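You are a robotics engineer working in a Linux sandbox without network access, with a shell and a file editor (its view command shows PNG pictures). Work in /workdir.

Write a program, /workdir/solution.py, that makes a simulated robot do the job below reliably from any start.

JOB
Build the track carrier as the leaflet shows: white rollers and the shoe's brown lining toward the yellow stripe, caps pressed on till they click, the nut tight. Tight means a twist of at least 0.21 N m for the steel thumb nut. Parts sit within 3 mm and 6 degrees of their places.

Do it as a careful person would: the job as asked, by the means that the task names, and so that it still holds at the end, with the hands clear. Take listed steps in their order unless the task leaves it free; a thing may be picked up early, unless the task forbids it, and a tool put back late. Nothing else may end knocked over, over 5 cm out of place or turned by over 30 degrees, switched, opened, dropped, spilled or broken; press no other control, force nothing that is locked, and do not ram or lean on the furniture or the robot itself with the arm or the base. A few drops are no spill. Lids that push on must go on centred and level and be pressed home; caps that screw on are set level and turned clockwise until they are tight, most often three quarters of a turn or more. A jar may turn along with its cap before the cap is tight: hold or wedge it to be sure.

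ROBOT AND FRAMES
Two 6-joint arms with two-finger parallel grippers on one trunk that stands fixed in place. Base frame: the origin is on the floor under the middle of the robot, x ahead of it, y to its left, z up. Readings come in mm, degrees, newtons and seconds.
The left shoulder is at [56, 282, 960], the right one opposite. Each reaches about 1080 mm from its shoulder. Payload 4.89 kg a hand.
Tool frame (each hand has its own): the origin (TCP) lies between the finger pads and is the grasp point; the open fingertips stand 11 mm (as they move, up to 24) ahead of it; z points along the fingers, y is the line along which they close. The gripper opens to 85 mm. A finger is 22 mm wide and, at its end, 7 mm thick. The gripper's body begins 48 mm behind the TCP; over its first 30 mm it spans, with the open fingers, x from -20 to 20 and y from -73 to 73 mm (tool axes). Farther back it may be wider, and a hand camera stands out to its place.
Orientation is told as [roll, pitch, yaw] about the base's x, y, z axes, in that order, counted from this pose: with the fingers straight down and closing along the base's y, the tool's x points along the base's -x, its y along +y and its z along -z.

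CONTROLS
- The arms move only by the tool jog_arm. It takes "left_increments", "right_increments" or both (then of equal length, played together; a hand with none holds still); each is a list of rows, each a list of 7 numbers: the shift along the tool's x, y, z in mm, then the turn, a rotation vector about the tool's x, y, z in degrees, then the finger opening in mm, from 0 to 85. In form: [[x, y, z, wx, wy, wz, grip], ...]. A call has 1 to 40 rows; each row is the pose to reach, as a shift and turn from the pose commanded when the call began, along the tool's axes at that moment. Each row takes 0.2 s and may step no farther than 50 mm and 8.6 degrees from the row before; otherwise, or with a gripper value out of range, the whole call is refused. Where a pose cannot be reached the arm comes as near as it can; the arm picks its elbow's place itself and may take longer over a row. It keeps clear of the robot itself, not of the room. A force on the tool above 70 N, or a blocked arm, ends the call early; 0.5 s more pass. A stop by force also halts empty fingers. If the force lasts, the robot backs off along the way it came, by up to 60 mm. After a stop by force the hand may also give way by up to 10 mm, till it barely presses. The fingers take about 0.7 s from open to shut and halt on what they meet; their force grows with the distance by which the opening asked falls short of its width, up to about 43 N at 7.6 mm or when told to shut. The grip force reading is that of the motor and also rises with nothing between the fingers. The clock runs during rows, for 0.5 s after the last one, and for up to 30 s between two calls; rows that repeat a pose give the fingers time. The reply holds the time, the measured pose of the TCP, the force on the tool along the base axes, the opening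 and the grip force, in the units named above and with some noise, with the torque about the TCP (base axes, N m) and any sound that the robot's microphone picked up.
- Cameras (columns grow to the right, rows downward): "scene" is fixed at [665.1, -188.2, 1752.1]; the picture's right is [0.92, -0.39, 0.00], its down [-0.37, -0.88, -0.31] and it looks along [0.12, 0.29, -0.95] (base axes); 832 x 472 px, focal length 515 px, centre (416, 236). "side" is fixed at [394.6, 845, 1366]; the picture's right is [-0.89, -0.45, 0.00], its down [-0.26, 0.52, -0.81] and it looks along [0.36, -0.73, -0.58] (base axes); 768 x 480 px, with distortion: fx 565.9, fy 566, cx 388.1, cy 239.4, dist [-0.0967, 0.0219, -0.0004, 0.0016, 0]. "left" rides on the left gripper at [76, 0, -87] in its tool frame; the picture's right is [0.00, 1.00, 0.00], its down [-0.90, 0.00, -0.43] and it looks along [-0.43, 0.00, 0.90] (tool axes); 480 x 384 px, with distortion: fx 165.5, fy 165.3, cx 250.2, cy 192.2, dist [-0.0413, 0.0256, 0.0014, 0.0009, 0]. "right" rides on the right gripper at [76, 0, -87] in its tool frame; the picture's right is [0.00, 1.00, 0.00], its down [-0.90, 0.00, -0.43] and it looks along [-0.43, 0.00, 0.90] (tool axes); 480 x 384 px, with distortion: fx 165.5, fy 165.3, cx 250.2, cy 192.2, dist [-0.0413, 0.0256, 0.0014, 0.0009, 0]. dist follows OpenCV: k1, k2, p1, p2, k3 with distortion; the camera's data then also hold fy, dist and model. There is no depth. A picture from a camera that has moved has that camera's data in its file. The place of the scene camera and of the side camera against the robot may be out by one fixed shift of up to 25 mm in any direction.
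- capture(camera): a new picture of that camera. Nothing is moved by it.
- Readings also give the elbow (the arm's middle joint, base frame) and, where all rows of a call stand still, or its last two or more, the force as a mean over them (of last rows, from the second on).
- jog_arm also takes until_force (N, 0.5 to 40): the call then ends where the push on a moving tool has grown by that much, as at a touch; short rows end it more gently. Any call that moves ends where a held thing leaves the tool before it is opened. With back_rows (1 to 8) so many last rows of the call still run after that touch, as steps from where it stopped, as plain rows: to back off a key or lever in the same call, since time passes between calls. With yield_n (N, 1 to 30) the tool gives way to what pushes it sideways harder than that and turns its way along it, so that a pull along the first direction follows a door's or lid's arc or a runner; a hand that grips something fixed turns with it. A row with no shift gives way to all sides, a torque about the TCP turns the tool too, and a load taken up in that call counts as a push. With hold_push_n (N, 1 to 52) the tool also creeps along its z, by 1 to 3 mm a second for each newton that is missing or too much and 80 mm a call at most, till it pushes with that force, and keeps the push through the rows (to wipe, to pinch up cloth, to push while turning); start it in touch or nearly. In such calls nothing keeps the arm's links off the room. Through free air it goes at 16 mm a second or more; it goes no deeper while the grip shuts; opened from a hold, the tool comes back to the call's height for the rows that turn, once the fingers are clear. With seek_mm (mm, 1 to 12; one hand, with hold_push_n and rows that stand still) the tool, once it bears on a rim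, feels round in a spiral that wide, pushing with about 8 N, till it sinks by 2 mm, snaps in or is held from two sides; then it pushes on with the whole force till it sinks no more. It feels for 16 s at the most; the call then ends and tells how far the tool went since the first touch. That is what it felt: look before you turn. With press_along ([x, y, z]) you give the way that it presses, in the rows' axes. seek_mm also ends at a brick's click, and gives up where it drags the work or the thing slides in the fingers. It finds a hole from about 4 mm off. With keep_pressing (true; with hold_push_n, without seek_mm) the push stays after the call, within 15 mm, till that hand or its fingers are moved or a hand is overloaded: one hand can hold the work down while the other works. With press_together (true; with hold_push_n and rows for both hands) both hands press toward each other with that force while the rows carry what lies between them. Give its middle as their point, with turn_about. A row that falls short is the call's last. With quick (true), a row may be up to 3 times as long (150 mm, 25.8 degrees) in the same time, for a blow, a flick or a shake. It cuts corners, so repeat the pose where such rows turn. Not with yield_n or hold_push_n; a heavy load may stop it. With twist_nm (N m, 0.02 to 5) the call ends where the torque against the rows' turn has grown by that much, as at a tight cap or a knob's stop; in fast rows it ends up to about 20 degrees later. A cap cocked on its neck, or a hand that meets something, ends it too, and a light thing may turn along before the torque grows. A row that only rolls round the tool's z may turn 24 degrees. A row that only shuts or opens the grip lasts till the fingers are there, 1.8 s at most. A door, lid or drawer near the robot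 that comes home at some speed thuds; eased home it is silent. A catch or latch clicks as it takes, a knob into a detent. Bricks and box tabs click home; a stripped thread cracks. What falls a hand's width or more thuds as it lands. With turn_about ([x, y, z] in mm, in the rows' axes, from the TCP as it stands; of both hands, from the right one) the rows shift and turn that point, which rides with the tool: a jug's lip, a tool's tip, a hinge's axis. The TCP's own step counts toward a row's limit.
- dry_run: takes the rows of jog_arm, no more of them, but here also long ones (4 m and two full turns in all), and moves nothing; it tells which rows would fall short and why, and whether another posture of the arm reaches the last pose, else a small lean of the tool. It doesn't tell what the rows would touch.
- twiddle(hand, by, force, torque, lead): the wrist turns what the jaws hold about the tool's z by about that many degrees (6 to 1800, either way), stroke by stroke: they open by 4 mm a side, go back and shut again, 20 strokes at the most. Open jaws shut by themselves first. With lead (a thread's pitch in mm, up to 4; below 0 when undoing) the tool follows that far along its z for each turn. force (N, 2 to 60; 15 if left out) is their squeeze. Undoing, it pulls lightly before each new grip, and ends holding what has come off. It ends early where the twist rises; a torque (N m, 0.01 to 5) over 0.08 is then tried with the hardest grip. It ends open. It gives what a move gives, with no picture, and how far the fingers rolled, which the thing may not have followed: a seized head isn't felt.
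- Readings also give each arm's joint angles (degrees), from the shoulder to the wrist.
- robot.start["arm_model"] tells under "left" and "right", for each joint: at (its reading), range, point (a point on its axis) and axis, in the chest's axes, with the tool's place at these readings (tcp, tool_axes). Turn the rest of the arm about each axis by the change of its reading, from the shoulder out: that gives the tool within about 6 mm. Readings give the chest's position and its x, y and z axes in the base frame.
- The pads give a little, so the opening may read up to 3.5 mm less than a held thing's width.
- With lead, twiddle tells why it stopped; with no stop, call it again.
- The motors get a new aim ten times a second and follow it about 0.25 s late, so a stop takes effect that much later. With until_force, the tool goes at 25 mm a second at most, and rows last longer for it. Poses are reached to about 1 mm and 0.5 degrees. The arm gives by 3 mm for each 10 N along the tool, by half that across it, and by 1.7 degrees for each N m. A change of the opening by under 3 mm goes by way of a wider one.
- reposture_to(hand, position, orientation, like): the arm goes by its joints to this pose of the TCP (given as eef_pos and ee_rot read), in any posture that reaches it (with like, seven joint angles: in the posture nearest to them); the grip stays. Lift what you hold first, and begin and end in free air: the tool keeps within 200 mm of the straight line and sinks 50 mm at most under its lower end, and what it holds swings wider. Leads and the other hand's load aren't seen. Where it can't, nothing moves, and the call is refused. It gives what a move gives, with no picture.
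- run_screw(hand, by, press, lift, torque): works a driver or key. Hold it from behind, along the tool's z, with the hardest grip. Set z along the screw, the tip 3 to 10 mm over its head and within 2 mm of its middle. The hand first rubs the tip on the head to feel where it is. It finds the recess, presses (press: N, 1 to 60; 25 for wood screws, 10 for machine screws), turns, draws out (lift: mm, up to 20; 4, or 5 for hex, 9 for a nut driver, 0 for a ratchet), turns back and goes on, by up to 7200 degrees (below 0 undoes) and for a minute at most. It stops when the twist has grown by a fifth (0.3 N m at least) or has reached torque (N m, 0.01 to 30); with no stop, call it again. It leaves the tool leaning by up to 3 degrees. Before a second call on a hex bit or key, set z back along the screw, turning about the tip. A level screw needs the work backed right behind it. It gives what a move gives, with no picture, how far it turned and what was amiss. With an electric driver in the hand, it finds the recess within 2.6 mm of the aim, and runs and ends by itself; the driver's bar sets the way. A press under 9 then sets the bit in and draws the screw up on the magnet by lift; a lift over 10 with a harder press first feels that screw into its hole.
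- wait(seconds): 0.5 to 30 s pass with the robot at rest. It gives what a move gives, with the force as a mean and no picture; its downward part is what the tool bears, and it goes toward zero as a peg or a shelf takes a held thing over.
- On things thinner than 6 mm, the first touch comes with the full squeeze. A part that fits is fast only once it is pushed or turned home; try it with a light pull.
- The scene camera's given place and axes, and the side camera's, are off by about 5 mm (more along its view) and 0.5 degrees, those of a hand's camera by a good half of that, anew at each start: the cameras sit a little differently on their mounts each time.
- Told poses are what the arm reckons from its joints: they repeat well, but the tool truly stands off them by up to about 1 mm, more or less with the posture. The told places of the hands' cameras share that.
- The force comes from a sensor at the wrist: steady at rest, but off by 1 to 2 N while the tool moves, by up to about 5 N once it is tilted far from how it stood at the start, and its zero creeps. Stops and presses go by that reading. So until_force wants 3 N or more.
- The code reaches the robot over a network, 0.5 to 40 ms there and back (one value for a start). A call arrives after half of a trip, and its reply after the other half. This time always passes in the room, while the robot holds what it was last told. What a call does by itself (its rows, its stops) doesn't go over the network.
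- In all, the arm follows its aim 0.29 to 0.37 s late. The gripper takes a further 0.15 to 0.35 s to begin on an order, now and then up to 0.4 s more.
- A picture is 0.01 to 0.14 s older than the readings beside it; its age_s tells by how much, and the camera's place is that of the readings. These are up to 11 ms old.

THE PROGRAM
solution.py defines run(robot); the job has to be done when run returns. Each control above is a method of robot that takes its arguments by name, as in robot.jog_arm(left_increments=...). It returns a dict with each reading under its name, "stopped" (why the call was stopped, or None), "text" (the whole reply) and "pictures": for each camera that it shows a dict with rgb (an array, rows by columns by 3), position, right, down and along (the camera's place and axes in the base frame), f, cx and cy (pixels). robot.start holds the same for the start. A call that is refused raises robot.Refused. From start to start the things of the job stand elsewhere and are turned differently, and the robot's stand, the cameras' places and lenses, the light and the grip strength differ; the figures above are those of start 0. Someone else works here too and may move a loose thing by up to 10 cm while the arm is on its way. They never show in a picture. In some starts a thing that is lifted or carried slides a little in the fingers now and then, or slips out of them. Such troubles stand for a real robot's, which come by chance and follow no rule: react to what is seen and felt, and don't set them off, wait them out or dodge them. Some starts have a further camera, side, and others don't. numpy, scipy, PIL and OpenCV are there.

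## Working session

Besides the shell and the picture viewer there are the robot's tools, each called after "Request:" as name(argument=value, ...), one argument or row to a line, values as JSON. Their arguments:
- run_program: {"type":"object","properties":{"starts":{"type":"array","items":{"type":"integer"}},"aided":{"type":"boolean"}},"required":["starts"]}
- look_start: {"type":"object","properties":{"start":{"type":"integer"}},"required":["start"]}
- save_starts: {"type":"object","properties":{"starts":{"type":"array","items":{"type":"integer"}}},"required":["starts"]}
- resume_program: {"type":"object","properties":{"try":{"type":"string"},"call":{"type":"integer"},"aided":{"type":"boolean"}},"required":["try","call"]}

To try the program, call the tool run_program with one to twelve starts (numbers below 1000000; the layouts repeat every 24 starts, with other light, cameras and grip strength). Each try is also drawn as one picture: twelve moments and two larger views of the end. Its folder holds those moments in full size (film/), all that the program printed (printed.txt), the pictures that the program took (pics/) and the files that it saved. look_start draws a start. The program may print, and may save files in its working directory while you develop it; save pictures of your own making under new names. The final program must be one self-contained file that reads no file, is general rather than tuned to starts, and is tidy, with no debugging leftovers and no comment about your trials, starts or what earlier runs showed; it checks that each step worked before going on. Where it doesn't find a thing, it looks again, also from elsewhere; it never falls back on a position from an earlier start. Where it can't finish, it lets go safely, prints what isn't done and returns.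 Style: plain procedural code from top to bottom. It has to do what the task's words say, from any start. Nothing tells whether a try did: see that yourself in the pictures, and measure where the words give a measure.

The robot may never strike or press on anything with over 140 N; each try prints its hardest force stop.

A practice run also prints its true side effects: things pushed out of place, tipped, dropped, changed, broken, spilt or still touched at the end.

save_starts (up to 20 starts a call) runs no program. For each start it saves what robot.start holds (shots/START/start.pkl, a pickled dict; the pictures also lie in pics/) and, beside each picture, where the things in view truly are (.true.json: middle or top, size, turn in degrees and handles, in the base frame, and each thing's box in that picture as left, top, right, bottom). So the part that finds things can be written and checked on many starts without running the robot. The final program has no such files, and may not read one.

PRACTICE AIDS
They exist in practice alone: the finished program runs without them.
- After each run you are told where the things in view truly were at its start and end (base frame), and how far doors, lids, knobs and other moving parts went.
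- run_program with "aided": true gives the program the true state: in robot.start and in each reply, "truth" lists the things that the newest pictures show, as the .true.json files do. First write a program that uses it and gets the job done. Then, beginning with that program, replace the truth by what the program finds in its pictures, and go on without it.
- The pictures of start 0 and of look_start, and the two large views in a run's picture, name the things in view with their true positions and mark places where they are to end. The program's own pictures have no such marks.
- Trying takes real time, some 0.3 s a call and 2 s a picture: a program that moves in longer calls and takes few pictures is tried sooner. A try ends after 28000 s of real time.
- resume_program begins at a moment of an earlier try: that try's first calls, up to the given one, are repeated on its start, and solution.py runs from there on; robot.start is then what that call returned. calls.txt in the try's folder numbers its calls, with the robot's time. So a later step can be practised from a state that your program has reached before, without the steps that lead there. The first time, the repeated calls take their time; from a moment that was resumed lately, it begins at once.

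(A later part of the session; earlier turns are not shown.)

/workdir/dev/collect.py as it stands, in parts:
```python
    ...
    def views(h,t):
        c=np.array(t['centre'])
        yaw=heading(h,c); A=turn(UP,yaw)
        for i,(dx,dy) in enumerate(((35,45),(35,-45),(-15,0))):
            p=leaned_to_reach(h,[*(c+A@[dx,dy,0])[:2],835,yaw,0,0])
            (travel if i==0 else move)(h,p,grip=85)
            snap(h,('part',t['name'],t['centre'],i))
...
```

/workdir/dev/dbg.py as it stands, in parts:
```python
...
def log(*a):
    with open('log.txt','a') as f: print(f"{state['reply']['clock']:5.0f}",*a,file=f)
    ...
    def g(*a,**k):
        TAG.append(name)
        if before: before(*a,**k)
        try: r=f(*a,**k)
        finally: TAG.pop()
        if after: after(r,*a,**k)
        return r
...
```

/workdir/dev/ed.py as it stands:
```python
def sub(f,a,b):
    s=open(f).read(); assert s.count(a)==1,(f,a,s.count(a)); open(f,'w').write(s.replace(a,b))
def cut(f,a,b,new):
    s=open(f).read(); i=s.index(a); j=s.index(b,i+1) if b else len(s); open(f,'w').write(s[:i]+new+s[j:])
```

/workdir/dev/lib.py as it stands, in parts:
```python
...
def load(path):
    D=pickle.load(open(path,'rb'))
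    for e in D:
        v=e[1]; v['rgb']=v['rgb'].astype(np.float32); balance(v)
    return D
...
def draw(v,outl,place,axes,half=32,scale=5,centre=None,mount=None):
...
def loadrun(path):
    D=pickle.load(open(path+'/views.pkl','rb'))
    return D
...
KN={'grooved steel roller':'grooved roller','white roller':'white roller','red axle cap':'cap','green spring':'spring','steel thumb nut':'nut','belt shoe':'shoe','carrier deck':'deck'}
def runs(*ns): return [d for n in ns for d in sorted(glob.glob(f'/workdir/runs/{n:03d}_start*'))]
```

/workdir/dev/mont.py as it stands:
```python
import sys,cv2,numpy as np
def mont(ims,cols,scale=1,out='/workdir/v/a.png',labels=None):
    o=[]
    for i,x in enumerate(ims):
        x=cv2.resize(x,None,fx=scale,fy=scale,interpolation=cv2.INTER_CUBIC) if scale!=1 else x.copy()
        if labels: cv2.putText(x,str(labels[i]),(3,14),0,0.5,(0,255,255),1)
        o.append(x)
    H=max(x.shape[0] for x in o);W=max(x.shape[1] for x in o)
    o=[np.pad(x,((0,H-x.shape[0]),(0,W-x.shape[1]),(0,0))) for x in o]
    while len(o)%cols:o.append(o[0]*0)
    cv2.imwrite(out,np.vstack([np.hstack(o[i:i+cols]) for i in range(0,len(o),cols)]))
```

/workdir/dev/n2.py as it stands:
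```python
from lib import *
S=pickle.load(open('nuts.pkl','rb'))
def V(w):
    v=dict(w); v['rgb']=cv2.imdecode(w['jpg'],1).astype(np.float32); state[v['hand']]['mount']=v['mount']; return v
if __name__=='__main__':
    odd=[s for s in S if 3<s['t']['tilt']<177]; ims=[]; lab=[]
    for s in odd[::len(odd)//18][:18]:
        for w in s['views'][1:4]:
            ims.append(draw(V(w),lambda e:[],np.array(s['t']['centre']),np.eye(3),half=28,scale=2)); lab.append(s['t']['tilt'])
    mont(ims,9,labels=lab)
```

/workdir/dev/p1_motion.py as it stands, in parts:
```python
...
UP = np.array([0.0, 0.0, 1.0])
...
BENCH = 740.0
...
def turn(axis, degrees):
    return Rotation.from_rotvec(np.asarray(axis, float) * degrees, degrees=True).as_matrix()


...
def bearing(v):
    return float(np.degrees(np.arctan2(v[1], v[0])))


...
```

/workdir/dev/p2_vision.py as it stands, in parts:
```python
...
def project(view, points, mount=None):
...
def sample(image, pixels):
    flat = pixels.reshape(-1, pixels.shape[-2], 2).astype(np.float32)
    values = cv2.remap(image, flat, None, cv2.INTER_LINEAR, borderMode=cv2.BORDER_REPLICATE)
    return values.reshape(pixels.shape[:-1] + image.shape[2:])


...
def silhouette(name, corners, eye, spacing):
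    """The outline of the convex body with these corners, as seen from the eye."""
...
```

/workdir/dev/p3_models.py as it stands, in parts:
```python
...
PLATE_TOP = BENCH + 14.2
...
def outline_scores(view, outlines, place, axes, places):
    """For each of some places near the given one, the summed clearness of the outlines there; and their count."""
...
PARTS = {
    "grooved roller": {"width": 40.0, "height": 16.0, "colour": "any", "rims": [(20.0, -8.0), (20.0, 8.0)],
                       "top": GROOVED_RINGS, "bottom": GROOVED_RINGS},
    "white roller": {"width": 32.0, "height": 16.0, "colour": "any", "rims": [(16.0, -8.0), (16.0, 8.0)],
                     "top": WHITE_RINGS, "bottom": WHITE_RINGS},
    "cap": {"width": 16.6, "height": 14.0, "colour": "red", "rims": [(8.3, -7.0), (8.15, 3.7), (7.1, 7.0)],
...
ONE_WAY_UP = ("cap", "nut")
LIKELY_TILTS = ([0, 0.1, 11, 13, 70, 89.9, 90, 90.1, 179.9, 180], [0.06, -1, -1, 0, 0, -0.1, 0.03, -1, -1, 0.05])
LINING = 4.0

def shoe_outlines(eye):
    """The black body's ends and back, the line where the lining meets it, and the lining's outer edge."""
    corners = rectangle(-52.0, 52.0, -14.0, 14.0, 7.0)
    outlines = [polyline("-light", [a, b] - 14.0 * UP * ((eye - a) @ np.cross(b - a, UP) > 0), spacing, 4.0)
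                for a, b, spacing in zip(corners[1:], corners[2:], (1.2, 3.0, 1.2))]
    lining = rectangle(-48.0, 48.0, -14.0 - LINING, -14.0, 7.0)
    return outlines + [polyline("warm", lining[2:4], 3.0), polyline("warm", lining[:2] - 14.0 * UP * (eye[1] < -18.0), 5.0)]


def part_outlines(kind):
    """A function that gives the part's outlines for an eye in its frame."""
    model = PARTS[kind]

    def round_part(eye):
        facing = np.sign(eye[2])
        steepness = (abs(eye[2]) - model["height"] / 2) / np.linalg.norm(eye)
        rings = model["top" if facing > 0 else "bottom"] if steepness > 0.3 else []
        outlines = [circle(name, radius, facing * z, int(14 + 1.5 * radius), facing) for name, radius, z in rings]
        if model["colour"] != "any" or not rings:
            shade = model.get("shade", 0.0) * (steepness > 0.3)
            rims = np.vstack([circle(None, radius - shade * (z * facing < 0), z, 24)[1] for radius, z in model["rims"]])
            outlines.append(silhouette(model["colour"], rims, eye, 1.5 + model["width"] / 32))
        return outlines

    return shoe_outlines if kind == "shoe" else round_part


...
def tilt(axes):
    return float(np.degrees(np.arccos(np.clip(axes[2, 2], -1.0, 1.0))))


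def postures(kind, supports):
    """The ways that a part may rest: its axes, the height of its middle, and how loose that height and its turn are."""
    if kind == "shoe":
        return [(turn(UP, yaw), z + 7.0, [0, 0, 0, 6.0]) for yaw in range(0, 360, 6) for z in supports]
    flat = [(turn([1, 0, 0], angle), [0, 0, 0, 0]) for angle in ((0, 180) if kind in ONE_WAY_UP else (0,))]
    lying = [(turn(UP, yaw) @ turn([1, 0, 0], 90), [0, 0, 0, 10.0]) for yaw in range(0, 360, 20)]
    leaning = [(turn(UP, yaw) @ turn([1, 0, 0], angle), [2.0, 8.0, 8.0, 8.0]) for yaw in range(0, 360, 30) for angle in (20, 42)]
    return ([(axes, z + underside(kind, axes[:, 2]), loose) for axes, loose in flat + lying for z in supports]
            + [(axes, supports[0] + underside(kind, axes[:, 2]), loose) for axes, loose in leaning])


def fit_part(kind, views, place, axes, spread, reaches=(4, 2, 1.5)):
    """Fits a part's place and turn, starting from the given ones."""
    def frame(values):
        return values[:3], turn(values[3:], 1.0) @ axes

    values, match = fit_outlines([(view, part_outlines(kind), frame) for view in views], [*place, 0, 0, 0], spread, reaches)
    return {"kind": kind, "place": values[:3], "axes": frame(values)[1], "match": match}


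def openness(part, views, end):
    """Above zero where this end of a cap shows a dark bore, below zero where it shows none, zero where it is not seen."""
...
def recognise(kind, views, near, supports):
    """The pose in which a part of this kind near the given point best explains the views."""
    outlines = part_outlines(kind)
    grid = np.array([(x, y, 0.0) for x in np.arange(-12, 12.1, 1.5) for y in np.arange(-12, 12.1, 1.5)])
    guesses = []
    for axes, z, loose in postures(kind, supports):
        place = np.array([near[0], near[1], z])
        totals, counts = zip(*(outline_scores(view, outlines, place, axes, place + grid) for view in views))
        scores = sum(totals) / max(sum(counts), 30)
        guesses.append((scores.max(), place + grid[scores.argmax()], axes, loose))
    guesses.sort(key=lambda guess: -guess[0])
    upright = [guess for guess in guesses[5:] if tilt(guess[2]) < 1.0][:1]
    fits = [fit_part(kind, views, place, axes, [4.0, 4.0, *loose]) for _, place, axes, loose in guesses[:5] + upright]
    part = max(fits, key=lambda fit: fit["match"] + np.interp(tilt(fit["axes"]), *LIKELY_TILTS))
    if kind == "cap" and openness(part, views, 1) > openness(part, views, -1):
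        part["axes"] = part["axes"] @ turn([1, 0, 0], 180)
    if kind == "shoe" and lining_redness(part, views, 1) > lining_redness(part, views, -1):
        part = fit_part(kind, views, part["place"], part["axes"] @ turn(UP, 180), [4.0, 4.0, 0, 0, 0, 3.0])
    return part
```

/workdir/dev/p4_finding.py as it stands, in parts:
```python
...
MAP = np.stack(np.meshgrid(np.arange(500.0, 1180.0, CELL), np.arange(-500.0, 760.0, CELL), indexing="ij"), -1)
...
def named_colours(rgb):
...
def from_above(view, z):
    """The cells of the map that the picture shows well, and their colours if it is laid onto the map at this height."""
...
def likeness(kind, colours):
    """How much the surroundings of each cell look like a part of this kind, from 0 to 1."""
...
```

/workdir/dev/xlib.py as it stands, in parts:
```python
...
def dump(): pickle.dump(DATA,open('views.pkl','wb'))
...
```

View /workdir/v/a.png

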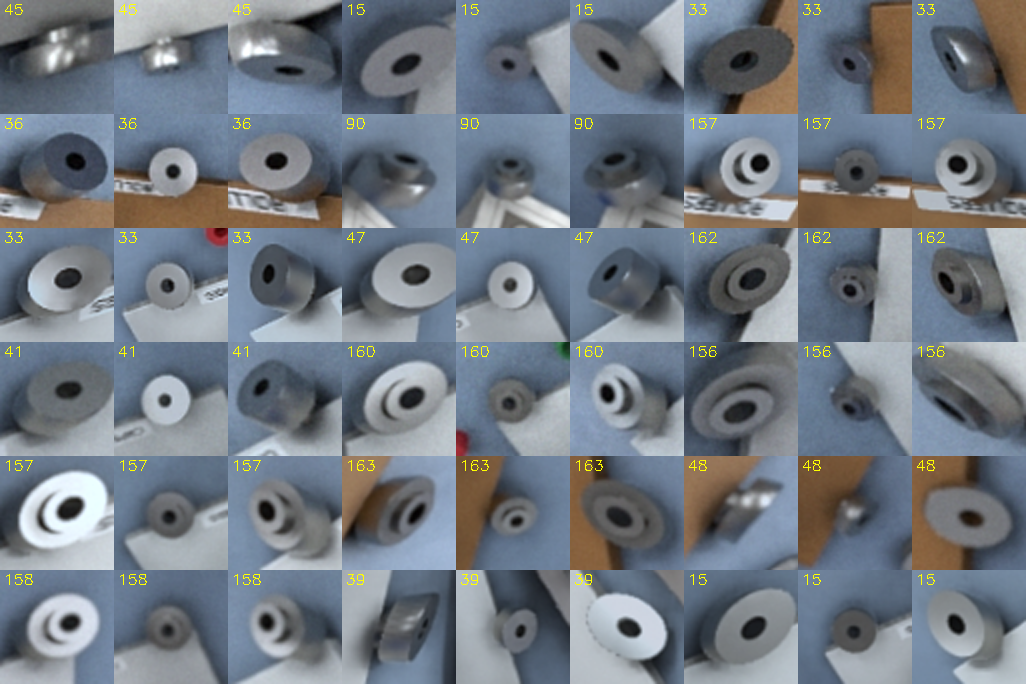

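```bash
cd /workdir/dev; cat > n3.py <<'E'
exec(open('n2.py').read().split("if __name__")[0])
def like(views,c):
    maps=[from_above(view,BENCH+15.0) for view in views]
    count=sum(ndimage.minimum_filter(seen,9).astype(float) for seen,_ in maps)
    total=sum(ndimage.maximum_filter(likeness('nut',colours)*seen,5)*ndimage.minimum_filter(seen,9) for seen,colours in maps)
    score=ndimage.gaussian_filter(total/np.maximum(count,1.0),1.2)
    peaks=(score==ndimage.maximum_filter(score,15))&(score>.05)
    P,v=MAP[peaks],score[peaks]; d=np.linalg.norm(P-c[:2],axis=1)
    k=np.argmax(v*(d<25)) if len(v) else 0
    others=np.sort(v[(d>=25)&(P[:,0]>570)&(P[:,0]<1020)])[::-1]
    return (v[k],d[k],P[k],(others>v[k]).sum()) if len(v) and d[k]<25 else (0,99,c[:2],99)
def cls(t): return 0 if t<3 else 15 if t<20 else 40 if t<70 else 90 if t<110 else 158 if t<175 else 180
if __name__=='__main__':
    R=[]; t0=time.time()
    for s in S:
        vs=[V(w) for w in s['views']]; c=np.array(s['t']['centre'])
        a=like(vs[:1],c); b=like(vs[1:4],c)
        p=recognise('nut',vs[1:4],b[2],[BENCH,BENCH+8])
        e=np.linalg.norm(p['place']-c); dt=abs(tilt(p['axes'])-s['t']['tilt'])
        R.append((cls(s['t']['tilt']),a[0],b[0],b[1],p['match'],e,dt))
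    R=np.array(R); np.set_printoptions(precision=2)
    for k in np.unique(R[:,0]):
        r=R[R[:,0]==k]
        print(int(k),len(r),'high<.15',(r[:,1]<.15).sum(),'<.4',(r[:,1]<.4).sum(),'close<.15',(r[:,2]<.15).sum(),'off>12',(r[:,3]>12).sum(),'| good',((r[:,5]<4)&(r[:,6]<10)).sum(),'m',np.percentile(r[:,4],[0,20,50]),'accepted',(r[:,4]>.36).sum(),'bad accepted',((r[:,4]>.36)&~((r[:,5]<4)&(r[:,6]<10))).sum())
    print((time.time()-t0)/len(S))
E
python n3.py
```

```text
0 19 high<.15 1 <.4 1 close<.15 1 off>12 1 | good 18 m [0.41 0.52 0.6 ] accepted 19 bad accepted 1
15 12 high<.15 0 <.4 1 close<.15 0 off>12 0 | good 12 m [0.58 0.7  0.74] accepted 12 bad accepted 0
40 29 high<.15 0 <.4 12 close<.15 0 off>12 0 | good 29 m [0.46 0.53 0.64] accepted 29 bad accepted 0
90 9 high<.15 0 <.4 0 close<.15 0 off>12 0 | good 9 m [0.3  0.36 0.42] accepted 7 bad accepted 0
158 24 high<.15 1 <.4 7 close<.15 0 off>12 0 | good 0 m [0.31 0.38 0.47] accepted 20 bad accepted 20
180 32 high<.15 1 <.4 1 close<.15 0 off>12 0 | good 31 m [0.41 0.46 0.5 ] accepted 32 bad accepted 1
0.629804765701294
```

```bash
cd /workdir/dev; cat > n4.py <<'E'
# all examine triples of earlier runs, as positives and negatives for each kind
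from lib import *
import re
P=[]
for d in runs(15,18,20,21):
    try: D=loadrun(d)
    except Exception: continue
    L=open(d+'/log.txt').read()
    for m in re.finditer(r'seen (.+?) \[([^\]]+)\] tilt (\d+) m ([\d.]+) sup (\d) # (\d+)',L):
        kind=m.group(1); i=int(m.group(6)); place=np.array(m.group(2).split(),float)
        if 'examine' not in D[i][0]: continue
        T=[t for j in range(i,i+3) for t in D[j][2] if KN.get(t['name'])==kind]
        t=min(T[::-1],key=lambda t:np.linalg.norm(np.array(t['centre'])-place),default=None)
        if t and np.linalg.norm((np.array(t['centre'])-place)[:2])>30: t=None
        nstep=len(re.findall(r'^ *(\d+) STEP \w',L[:m.start()],re.M))-1
        P.append(dict(run=d[-12:],i=i,kind=kind,t=t,place=place,m=float(m.group(4)),tilt=int(m.group(3)),views=[D[j][1] for j in range(i,i+3)],all=D[i+2][2],n=nstep))
pickle.dump(P,open('seen.pkl','wb'))
for k in PARTS:
    a=[p['m'] for p in P if p['kind']==k and p['t']]; b=[p['m'] for p in P if p['kind']==k and not p['t']]
    print(k,len(a),np.sort(a)[:8],len(b),np.sort(b)[::-1][:8])
E
python n4.py; cat > q.py <<'E'
exec(open('n2.py').read().split("if __name__")[0])
P=pickle.load(open('seen.pkl','rb')); ims=[]
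for p in [p for p in P if p['kind']=='nut' and ((p['t'] and p['m']<.37) or (not p['t'] and p['m']>.26))][:6]:
    vs=[V(w) for w in p['views']]; c=np.array(p['t']['centre']) if p['t'] else p['place']
    r=recognise('nut',vs,c,[BENCH,BENCH+8] if c[2]<770 else [c[2]-14]); print(p['run'],p['i'],p['t'] and p['t']['tilt'],r['place']-c,round(tilt(r['axes'])),round(r['match'],2))
    ims+=[draw(v,part_outlines('nut'),r['place'],r['axes'],half=28,scale=3) for v in vs]
mont(ims,6)
E
python q.py
```

```text
grooved roller 103 [0.31 0.32 0.36 0.39 0.44 0.45 0.46 0.46] 2 [0.15 0.13]
white roller 92 [0.37 0.41 0.41 0.42 0.45 0.46 0.46 0.48] 0 []
cap 246 [0.42 0.43 0.46 0.47 0.48 0.48 0.48 0.48] 0 []
spring 123 [0.24 0.26 0.3  0.34 0.34 0.35 0.35 0.35] 3 [0.51 0.07 0.07]
shoe 49 [0.11 0.24 0.24 0.24 0.25 0.32 0.33 0.35] 0 []
nut 72 [0.26 0.27 0.36 0.39 0.4  0.45 0.45 0.45] 27 [0.62 0.59 0.59 0.57 0.54 0.53 0.49 0.47]
/015_start19 267 None [0.08 2.7  0.  ] 90 0.29
/015_start19 273 None [-0.15  2.23 -0.13] 31 0.28
/015_start19 276 None [-0.02 -0.02  0.  ] 90 0.27
/015_start19 327 None [ 6.89 -0.26  0.  ] 90 0.3
s/015_start4 177 None [ 0.   -0.05  0.  ] 90 0.47
s/015_start4 180 None [0. 0. 0.] 90 0.47
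```

View /workdir/v/a.png

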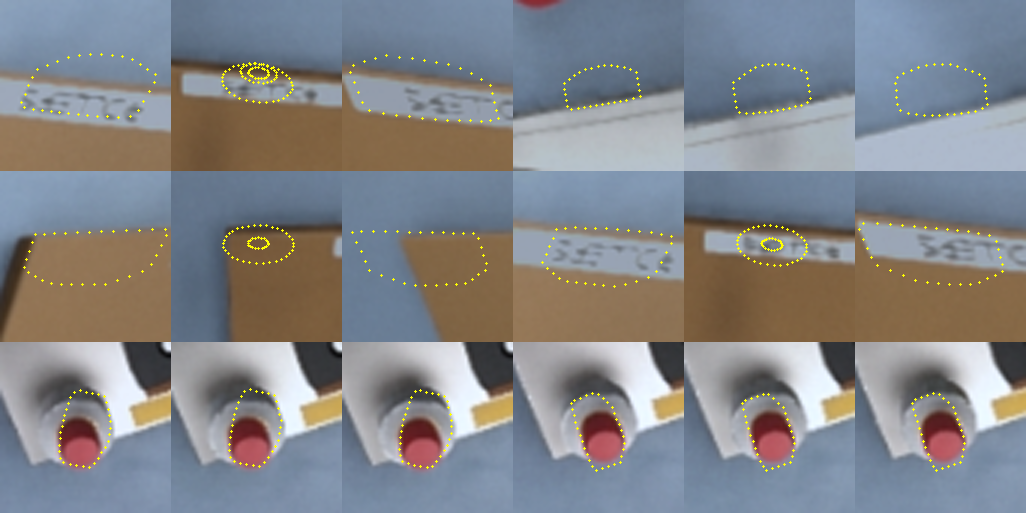

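```bash
cd /workdir/dev; python - <<'E'
from ed import *
sub('p3_models.py','''    leaning = [(turn(UP, yaw) @ turn([1, 0, 0], angle), [2.0, 8.0, 8.0, 8.0]) for yaw in range(0, 360, 30) for angle in (20, 42)]
''','''    leaning = [(turn(UP, yaw) @ turn([1, 0, 0], angle), [2.0, 8.0, 8.0, 8.0]) for yaw in range(0, 360, 30)
               for angle in (20, 42) + (157,) * (kind == "nut")]
''')
sub('p3_models.py','''    grid = np.array([(x, y, 0.0) for x in np.arange(-12, 12.1, 1.5) for y in np.arange(-12, 12.1, 1.5)])
''','''    grid = np.array([(x, y, 0.0) for x, y in itertools.product(np.arange(-21.0, 21.1, 1.5), repeat=2) if np.hypot(x, y) < 21.1])
''')
E
cat > n5.py <<'E'
exec(open('n3.py').read().split("if __name__")[0])
P=pickle.load(open('seen.pkl','rb')); rng=np.random.default_rng(0)
def bore(p,vs): return max(openness(p,vs,e) for e in (1,-1))
R=[]; t0=time.time()
items=[(s['views'][1:4],s['t'],s['run']) for s in S]+[(p['views'],p['t'],p['run']) for p in P if p['kind']=='nut' and p['t'] and p['t']['centre'][2]<765 and 3<p['t']['tilt']<177]
for ws,t,run in items:
    vs=[V(w) for w in ws]; c=np.array(t['centre']); b=like(vs,c)
    p=recognise('nut',vs,b[2],[BENCH,BENCH+8]); e=np.linalg.norm(p['place']-c); dt=abs(tilt(p['axes'])-t['tilt'])
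    R.append((cls(t['tilt']),p['match'],bore(p,vs),e,dt))
    if not(e<4 and dt<10) or p['match']<.38 or R[-1][2]<.1: print(run,t['tilt'],round(tilt(p['axes'])),np.array(R[-1][1:]),round(b[0],2),round(b[1]))
R=np.array(R); print((time.time()-t0)/len(R))
for k in np.unique(R[:,0]):
    r=R[R[:,0]==k]; print(int(k),len(r),'good',((r[:,3]<4)&(r[:,4]<10)).sum(),'m',np.percentile(r[:,1],[0,20,50]),'bore',np.percentile(r[:,2],[0,20,50]))
E
cat > n6.py <<'E'
exec(open('n3.py').read().split("if __name__")[0])
P=pickle.load(open('seen.pkl','rb')); rng=np.random.default_rng(0)
def bore(p,vs): return max(openness(p,vs,e) for e in (1,-1))
N=[]
for p in [p for p in P if p['kind']=='nut' and not p['t']]+P[::4]:
    vs=[V(w) for w in p['views']]; things=[np.array(t['centre']) for t in p['all'] if KN.get(t['name']) not in (None,'deck')]
    for _ in range(30):
        c=p['place'] if (p['kind']=='nut' and not p['t']) else p['place']+[*rng.uniform(-60,60,2),0]
        if all(np.linalg.norm((c-x)[:2])>45 for x in things): break
    else: continue
    r=recognise('nut',vs,c,[BENCH,BENCH+8]); N.append((r['match'],bore(r,vs),round(tilt(r['axes']))))
N=np.array(N); print(len(N)); print(N[np.argsort(-N[:,0])][:14].T); print(N[np.argsort(-N[:,0]-.3*N[:,1])][:10].T)
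E
python n5.py & python n6.py > n6.out; wait; cat n6.out
```

```text
Traceback (most recent call last):
Traceback (most recent call last):
  File "/workdir/dev/n6.py", line 1, in <module>
    exec(open('n3.py').read().split("if __name__")[0])
    ~~~~^^^^^^^^^^^^^^^^^^^^^^^^^^^^^^^^^^^^^^^^^^^^^^
  File "<string>", line 1
    exec(open('n2.py').read().split("
                                    ^
SyntaxError: unterminated string literal (detected at line 1)
  File "/workdir/dev/n5.py", line 1, in <module>
    exec(open('n3.py').read().split("if __name__")[0])
    ~~~~^^^^^^^^^^^^^^^^^^^^^^^^^^^^^^^^^^^^^^^^^^^^^^
  File "<string>", line 1
    exec(open('n2.py').read().split("
                                    ^
SyntaxError: unterminated string literal (detected at line 1)
```

```bash
cd /workdir/dev; sed -i '1s/.*/from n2 import */' n3.py; sed -i '1s/.*/from n3 import */' n5.py n6.py; python n5.py & python n6.py > n6.out; wait; cat n6.out
```

```text
169 90 0 [ 0.24  0.55 27.76 90.  ] 0.54 10
174 90 90 [0.36 0.4  2.54 0.  ] 0.64 10
174 180 16 [  0.84   0.69   1.27 164.27] 1.0 1
174 153 34 [  0.35   0.62   3.34 119.2 ] 0.84 8
180 157 24 [  0.62   0.57   3.93 133.19] 0.51 4
180 161 16 [  0.47   0.55   4.35 144.74] 0.91 2
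183 156 41 [  0.49   0.64   2.08 115.31] 0.5 4
183 160 0 [  0.23   0.48   5.64 160.  ] 0.79 2
183 161 43 [  0.45   0.57   2.88 117.68] 0.81 2
187 0 0 [ 0.41  0.   14.42  0.  ] 0 99
187 153 0 [  0.24   0.28   6.7  153.  ] 0.72 1
187 155 25 [  0.49   0.72   3.55 129.89] 0.82 3
187 162 37 [  0.46   0.61   2.75 124.63] 0.89 3
187 155 24 [  0.57   0.5    3.53 130.64] 0.54 5
190 159 38 [  0.46   0.59   2.15 120.69] 0.56 5
190 160 37 [  0.48   0.43   1.46 122.53] 0.68 6
190 154 40 [  0.31   0.55   1.2  113.52] 0.82 6
190 163 21 [  0.44   0.65   1.05 141.82] 0.46 5
190 163 180 [ 0.47  0.57  5.09 17.  ] 0.69 5
190 156 39 [  0.35   0.54   1.46 116.64] 0.77 4
193 158 28 [  0.45   0.64   1.4  130.39] 0.58 3
193 157 42 [  0.47   0.67   2.22 115.03] 0.61 3
193 159 26 [  0.48   0.66   0.72 132.61] 0.56 4
193 151 40 [  0.47   0.6    1.7  111.12] 0.4 7
193 155 43 [  0.37   0.65   1.89 111.87] 0.73 2
193 163 25 [  0.44   0.48   1.56 138.39] 0.86 2
193 161 20 [  0.44   0.52   3.71 140.62] 0.5 5
214 90 90 [0.3  0.22 1.08 0.  ] 0.46 6
214 158 22 [  0.53   0.45   4.14 135.64] 0.52 4
241 90 90 [0.36 0.38 0.86 0.  ] 0.41 8
0.8405946089809102
0 19 good 18 m [0.41 0.52 0.6 ] bore [0.   0.48 0.55]
15 12 good 12 m [0.58 0.7  0.74] bore [0.3  0.4  0.48]
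40 33 good 33 m [0.41 0.5  0.61] bore [0.38 0.51 0.58]
90 13 good 12 m [0.24 0.36 0.4 ] bore [0.22 0.38 0.42]
158 24 good 0 m [0.23 0.36 0.46] bore [0.28 0.49 0.57]
180 32 good 31 m [0.41 0.46 0.5 ] bore [0.51 0.54 0.57]
185
[[ 0.36  0.34  0.32  0.32  0.32  0.32  0.31  0.3   0.3   0.3   0.3   0.29  0.29  0.29]
 [ 0.    0.46  0.16  0.15  0.19  0.    0.1   0.06  0.39  0.    0.    0.25  0.   -0.1 ]
 [90.   28.   50.   90.   90.   42.   90.   90.   90.   90.   90.   90.   32.   90.  ]]
[[ 0.34  0.3   0.22  0.32  0.32  0.29  0.32  0.36  0.31  0.26]
 [ 0.46  0.39  0.55  0.19  0.16  0.25  0.15  0.    0.1   0.21]
 [28.   90.   90.   90.   50.   90.   90.   90.   90.   90.  ]]
```

```bash
cd /workdir/dev; python - <<'E'
from ed import *
sub('p3_models.py','''LIKELY_TILTS = ([0, 0.1, 11, 13, 70, 89.9, 90, 90.1, 179.9, 180], [0.06, -1, -1, 0, 0, -0.1, 0.03, -1, -1, 0.05])''',
'''LIKELY_TILTS = ([0, 0.1, 11, 13, 70, 89.9, 90, 90.1, 140, 145, 167, 169, 179.9, 180],
                [0.06, -1, -1, 0, 0, -0.1, 0.03, -1, -1, 0, 0, -1, -1, 0.05])''')
E
cat > q.py <<'E'
from n3 import *
ims=[]
for s in S:
    if (s['run'],s['t']['tilt']) in (('174',180),('187',0),('169',90),('214',90)):
        vs=[V(w) for w in s['views'][1:4]]; c=np.array(s['t']['centre']); b=like(vs,c)
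        r=recognise('nut',vs,b[2],[BENCH,BENCH+8])
        if abs(tilt(r['axes'])-s['t']['tilt'])>10 or np.linalg.norm(r['place']-c)>4 or r['match']<.33:
            print(s['run'],s['i'],s['t'],r['place'],r['match'])
            ims+=[draw(v,part_outlines('nut'),r['place'],r['axes'],half=28,scale=3,centre=c) for v in vs]
mont(ims,6)
E
python q.py & python n5.py; wait
```

```text
169 91 {'name': 'steel thumb nut', 'centre': [645.0, 231.0, 754.0], 'size': [28.0, 28.0, 14.0], 'yaw': 78.0, 'tilt': 90, 'foot_top_z': [736.0, 771.0]} [672.47 246.77 750.76] 0.34931020572492205
174 63 {'name': 'steel thumb nut', 'centre': [624.0, -158.0, 747.0], 'size': [28.0, 28.0, 14.0], 'yaw': -123.0, 'tilt': 180, 'foot_top_z': [740.0, 754.0]} [ 624.52 -158.64  747.96] 0.8351022928672509
187 22 {'name': 'steel thumb nut', 'centre': [812.0, -164.0, 755.0], 'size': [28.0, 28.0, 14.0], 'yaw': -156.0, 'tilt': 0, 'foot_top_z': [748.0, 762.0]} [ 811.15 -175.97  747.  ] 0.40584836463441104
214 36 {'name': 'steel thumb nut', 'centre': [779.0, 516.0, 754.0], 'size': [28.0, 28.0, 14.0], 'yaw': -156.0, 'tilt': 90, 'foot_top_z': [735.0, 773.0]} [778.44 515.08 754.  ] 0.30478454511965253
169 90 160 [ 0.35  0.47 31.84 70.25] 0.54 10
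174 90 90 [0.36 0.4  2.54 0.  ] 0.64 10
174 180 16 [  0.84   0.69   1.27 164.27] 1.0 1
180 157 24 [  0.62   0.57   3.93 133.19] 0.51 4
187 0 0 [ 0.41  0.   14.42  0.  ] 0 99
190 163 180 [ 0.47  0.57  5.09 17.  ] 0.69 5
193 159 26 [  0.48   0.66   0.72 132.61] 0.56 4
214 90 90 [0.3  0.22 1.08 0.  ] 0.46 6
241 90 90 [0.36 0.38 0.86 0.  ] 0.41 8
0.8864738295849105
0 19 good 18 m [0.41 0.52 0.6 ] bore [0.   0.48 0.55]
15 12 good 12 m [0.58 0.7  0.74] bore [0.3  0.4  0.48]
40 33 good 33 m [0.41 0.5  0.61] bore [0.38 0.51 0.58]
90 13 good 12 m [0.3  0.36 0.4 ] bore [0.22 0.38 0.42]
158 24 good 21 m [0.47 0.48 0.52] bore [0.41 0.49 0.58]
180 32 good 31 m [0.41 0.46 0.5 ] bore [0.51 0.54 0.57]
```

View /workdir/v/a.png

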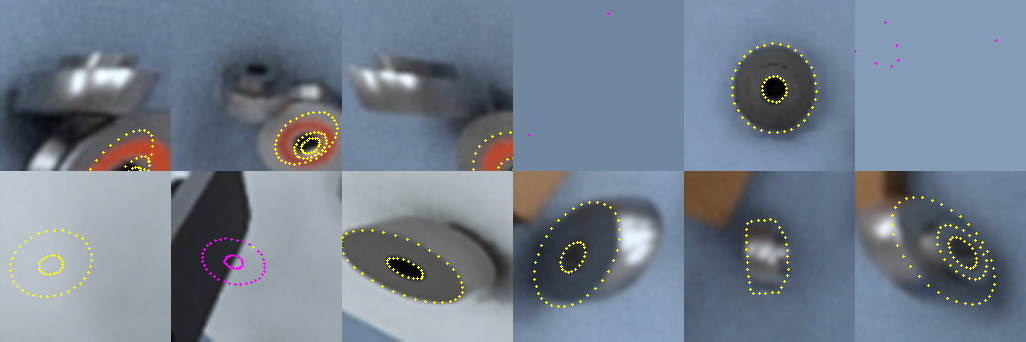

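```bash
cd /workdir/dev; cat > q.py <<'E'
from lib import *
import re
tot=0
for d in runs(15,18,21):
    L=open(d+'/log.txt').read().split('\n'); C=pickle.load(open(d+'/calls.pkl','rb'))
    steps=[(float(l[:5]),l[11:].split(' (')[0]) for l in L if re.match(r' *\d+ STEP [a-z]',l)]
    deck=[np.array(re.search(r'\] \[([^\]]+)\]',l).group(1).split(),float) for l in L if 'deckcal' in l][0]
    o=[]; n=0
    for a,b in zip(C,C[1:]):
        if a['h']==b['h'] and a['grip']==0 and b['grip']==0 and a['op']>10 and b['op']<3 or (a['grip']==0==b['grip'] and a['op']>10 and 'left the tool' in str(b['r'])):
            k=[s for t,s in steps if t<=b['t']][-1]
            o.append(f"{k[:3]}:{'/'.join(t[:4] for t in b['tag'][1:3])}:{np.linalg.norm(b['meas'][:2]-deck[:2]):.0f}")
        n+= 'pick_up' in b['tag'] and b['goal'] is None and b['grip']==0 and b['op']>10
    if o: print(d[-8:],n,' '.join(o))
E
python q.py
```

```text
_start19 21 nut:pick/glid:178
start103 16 cap:pick/glid:201
start112 19 gro:pick/glid:204 whi:put_/line:30 nut:pick/glid:324
start114 14 gro:pick/glid:144
start116 13 nut:put_/line:24
start144 17 gro:pick/glid:166 spr:put_/line:164
start147 19 gro:pick/glid:209 whi:put_/glid:412 cap:pick/glid:382 cap:put_/glid:217
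start149 15 cap:put_/glid:162
start163 19 whi:put_/line:2
start167 17 gro:put_/slid:90
```

```bash
cd /workdir/dev; python - <<'E'
from ed import *
cut('p3_models.py','def shoe_outlines(eye):','def part_outlines','''def block(low, high):
    return np.array(list(itertools.product(*zip(low, high))), float)


def shoe_outlines(eye):
    """The black body's outline without the side that bears the lining, closer at the ends; and what shows of the lining."""
    name, points, tangents = silhouette("-light", block((-52, -14, -7), (52, 14, 7)), eye, 1.2)
    kept = (points[:, 1] > -13.0) & ((np.abs(tangents[:, 0]) < 0.9) | (np.arange(len(points)) % 3 == 0))
    lining = block((-48, -14 - LINING, -7), (48, -14, 7))
    lining = lining[(lining[:, 2] * eye[2] > 7.0 * 20.0) | ((lining[:, 1] < -14.0) & (eye[1] < -14.0 - LINING))]
    return [(name, points[kept], tangents[kept])] + ([silhouette("warm", lining, eye, 3.8)] if len(lining) else [])


''')
cut('p3_models.py','def fit_part(','def fit_part(kind','') if False else None
sub('p3_models.py','''def fit_part(kind, views, place, axes''','''def askew_shoe_postures(views, near):
    """The ways that a shoe may lie along the space that looks black in all the views."""
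    space = np.moveaxis(np.mgrid[-75:76:3, -75:76:3, 0:76:3], 0, -1) + [near[0], near[1], BENCH]
    black = np.all([named_colours(sample(view["rgb"], project(view, space)))["black"] for view in views], axis=0)
    labels, count = ndimage.label(black)
    if black.sum() < 100:
        return []
    points = space[labels == 1 + np.bincount(labels[black] - 1).argmax()]
    middle = points.mean(0)
    along = np.linalg.svd(points - middle, full_matrices=False)[2][0]
    axes = turn(UP, bearing(along)) @ turn([0, 1, 0], -np.degrees(np.arcsin(along[2])))
    return [(axes @ turn([1, 0, 0], roll), middle + rise * UP, [4.0, 6.0, 6.0, 6.0]) for roll in range(0, 360, 15) for rise in (-5, 0, 5)]


def fit_part(kind, views, place, axes''')
E
cat > q.py <<'E'
from n3 import *
P=pickle.load(open('seen.pkl','rb')); ims=[]
grid=np.array([(x,y,0.) for x in np.arange(-9,9.1,1.5) for y in np.arange(-9,9.1,1.5)])
M=[]
for p in [p for p in P if p['kind']=='shoe']:
    vs=[V(w) for w in p['views']]; c=np.array(p['t']['centre']); t0=time.time()
    flat=recognise('shoe',vs,p['place']+[4,3,0],[BENCH,BENCH+8,PLATE_TOP])
    G=[]
    for axes,place,loose in askew_shoe_postures(vs,p['place']):
        T,N=zip(*(outline_scores(v,shoe_outlines,place,axes,place+grid) for v in vs)); s=sum(T)/max(sum(N),30); G.append((s.max(),place+grid[s.argmax()],axes,loose))
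    G.sort(key=lambda g:-g[0]); r=max([fit_part('shoe',vs,pl,ax,[4,4,*lo]) for _,pl,ax,lo in G[:5]],key=lambda f:f['match'],default=flat)
    if p['t']['tilt'] in(0,180): M.append((p['m'],flat['match'],r['match'],np.linalg.norm(flat['place']-c),np.linalg.norm(r['place']-c),min(tilt(r['axes']),180-tilt(r['axes'])))); continue
    print(p['run'],p['t']['tilt'],round(flat['match'],2),'|',r['place']-c,round(tilt(r['axes'])),round(r['match'],2),round(time.time()-t0,1))
    if len(ims)<9 and (not ims or last!=p['run'] or len(ims)==6): ims+=[draw(v,shoe_outlines,r['place'],r['axes'],half=80,scale=2) for v in vs]
    last=p['run']
print(np.percentile(M,[0,10,50,90,100],axis=0)); mont(ims,3)
E
python q.py
```

```text
020_start132 11 0.31 | [-0.71 -0.66 -1.14] 11 0.62 2.2
020_start132 11 0.22 | [-0.73 -0.53 -1.41] 11 0.63 2.1
020_start132 11 0.33 | [-1.05 -0.59 -0.77] 11 0.66 2.1
020_start132 11 0.31 | [-0.8  -0.75 -1.04] 11 0.63 2.1
020_start132 11 0.34 | [-0.36 -0.65 -1.35] 11 0.63 2.1
020_start142 20 0.23 | [-1.19  0.06 -1.55] 20 0.62 2.1
020_start142 20 0.25 | [-1.3   0.47 -1.51] 20 0.63 2.0
020_start142 20 0.24 | [-1.36  0.23 -1.18] 21 0.61 2.1
020_start142 20 0.24 | [-0.99  0.17 -1.3 ] 20 0.64 2.0
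[[ 0.53  0.48  0.44  0.67  0.65  0.13]
 [ 0.57  0.53  0.56  1.52  1.52  0.2 ]
 [ 0.72  0.66  0.7   2.49  2.7   0.58]
 [ 0.81  0.75  0.77  3.4   3.44  1.46]
 [ 0.88  0.8   0.8   3.62 13.75  4.07]]
```

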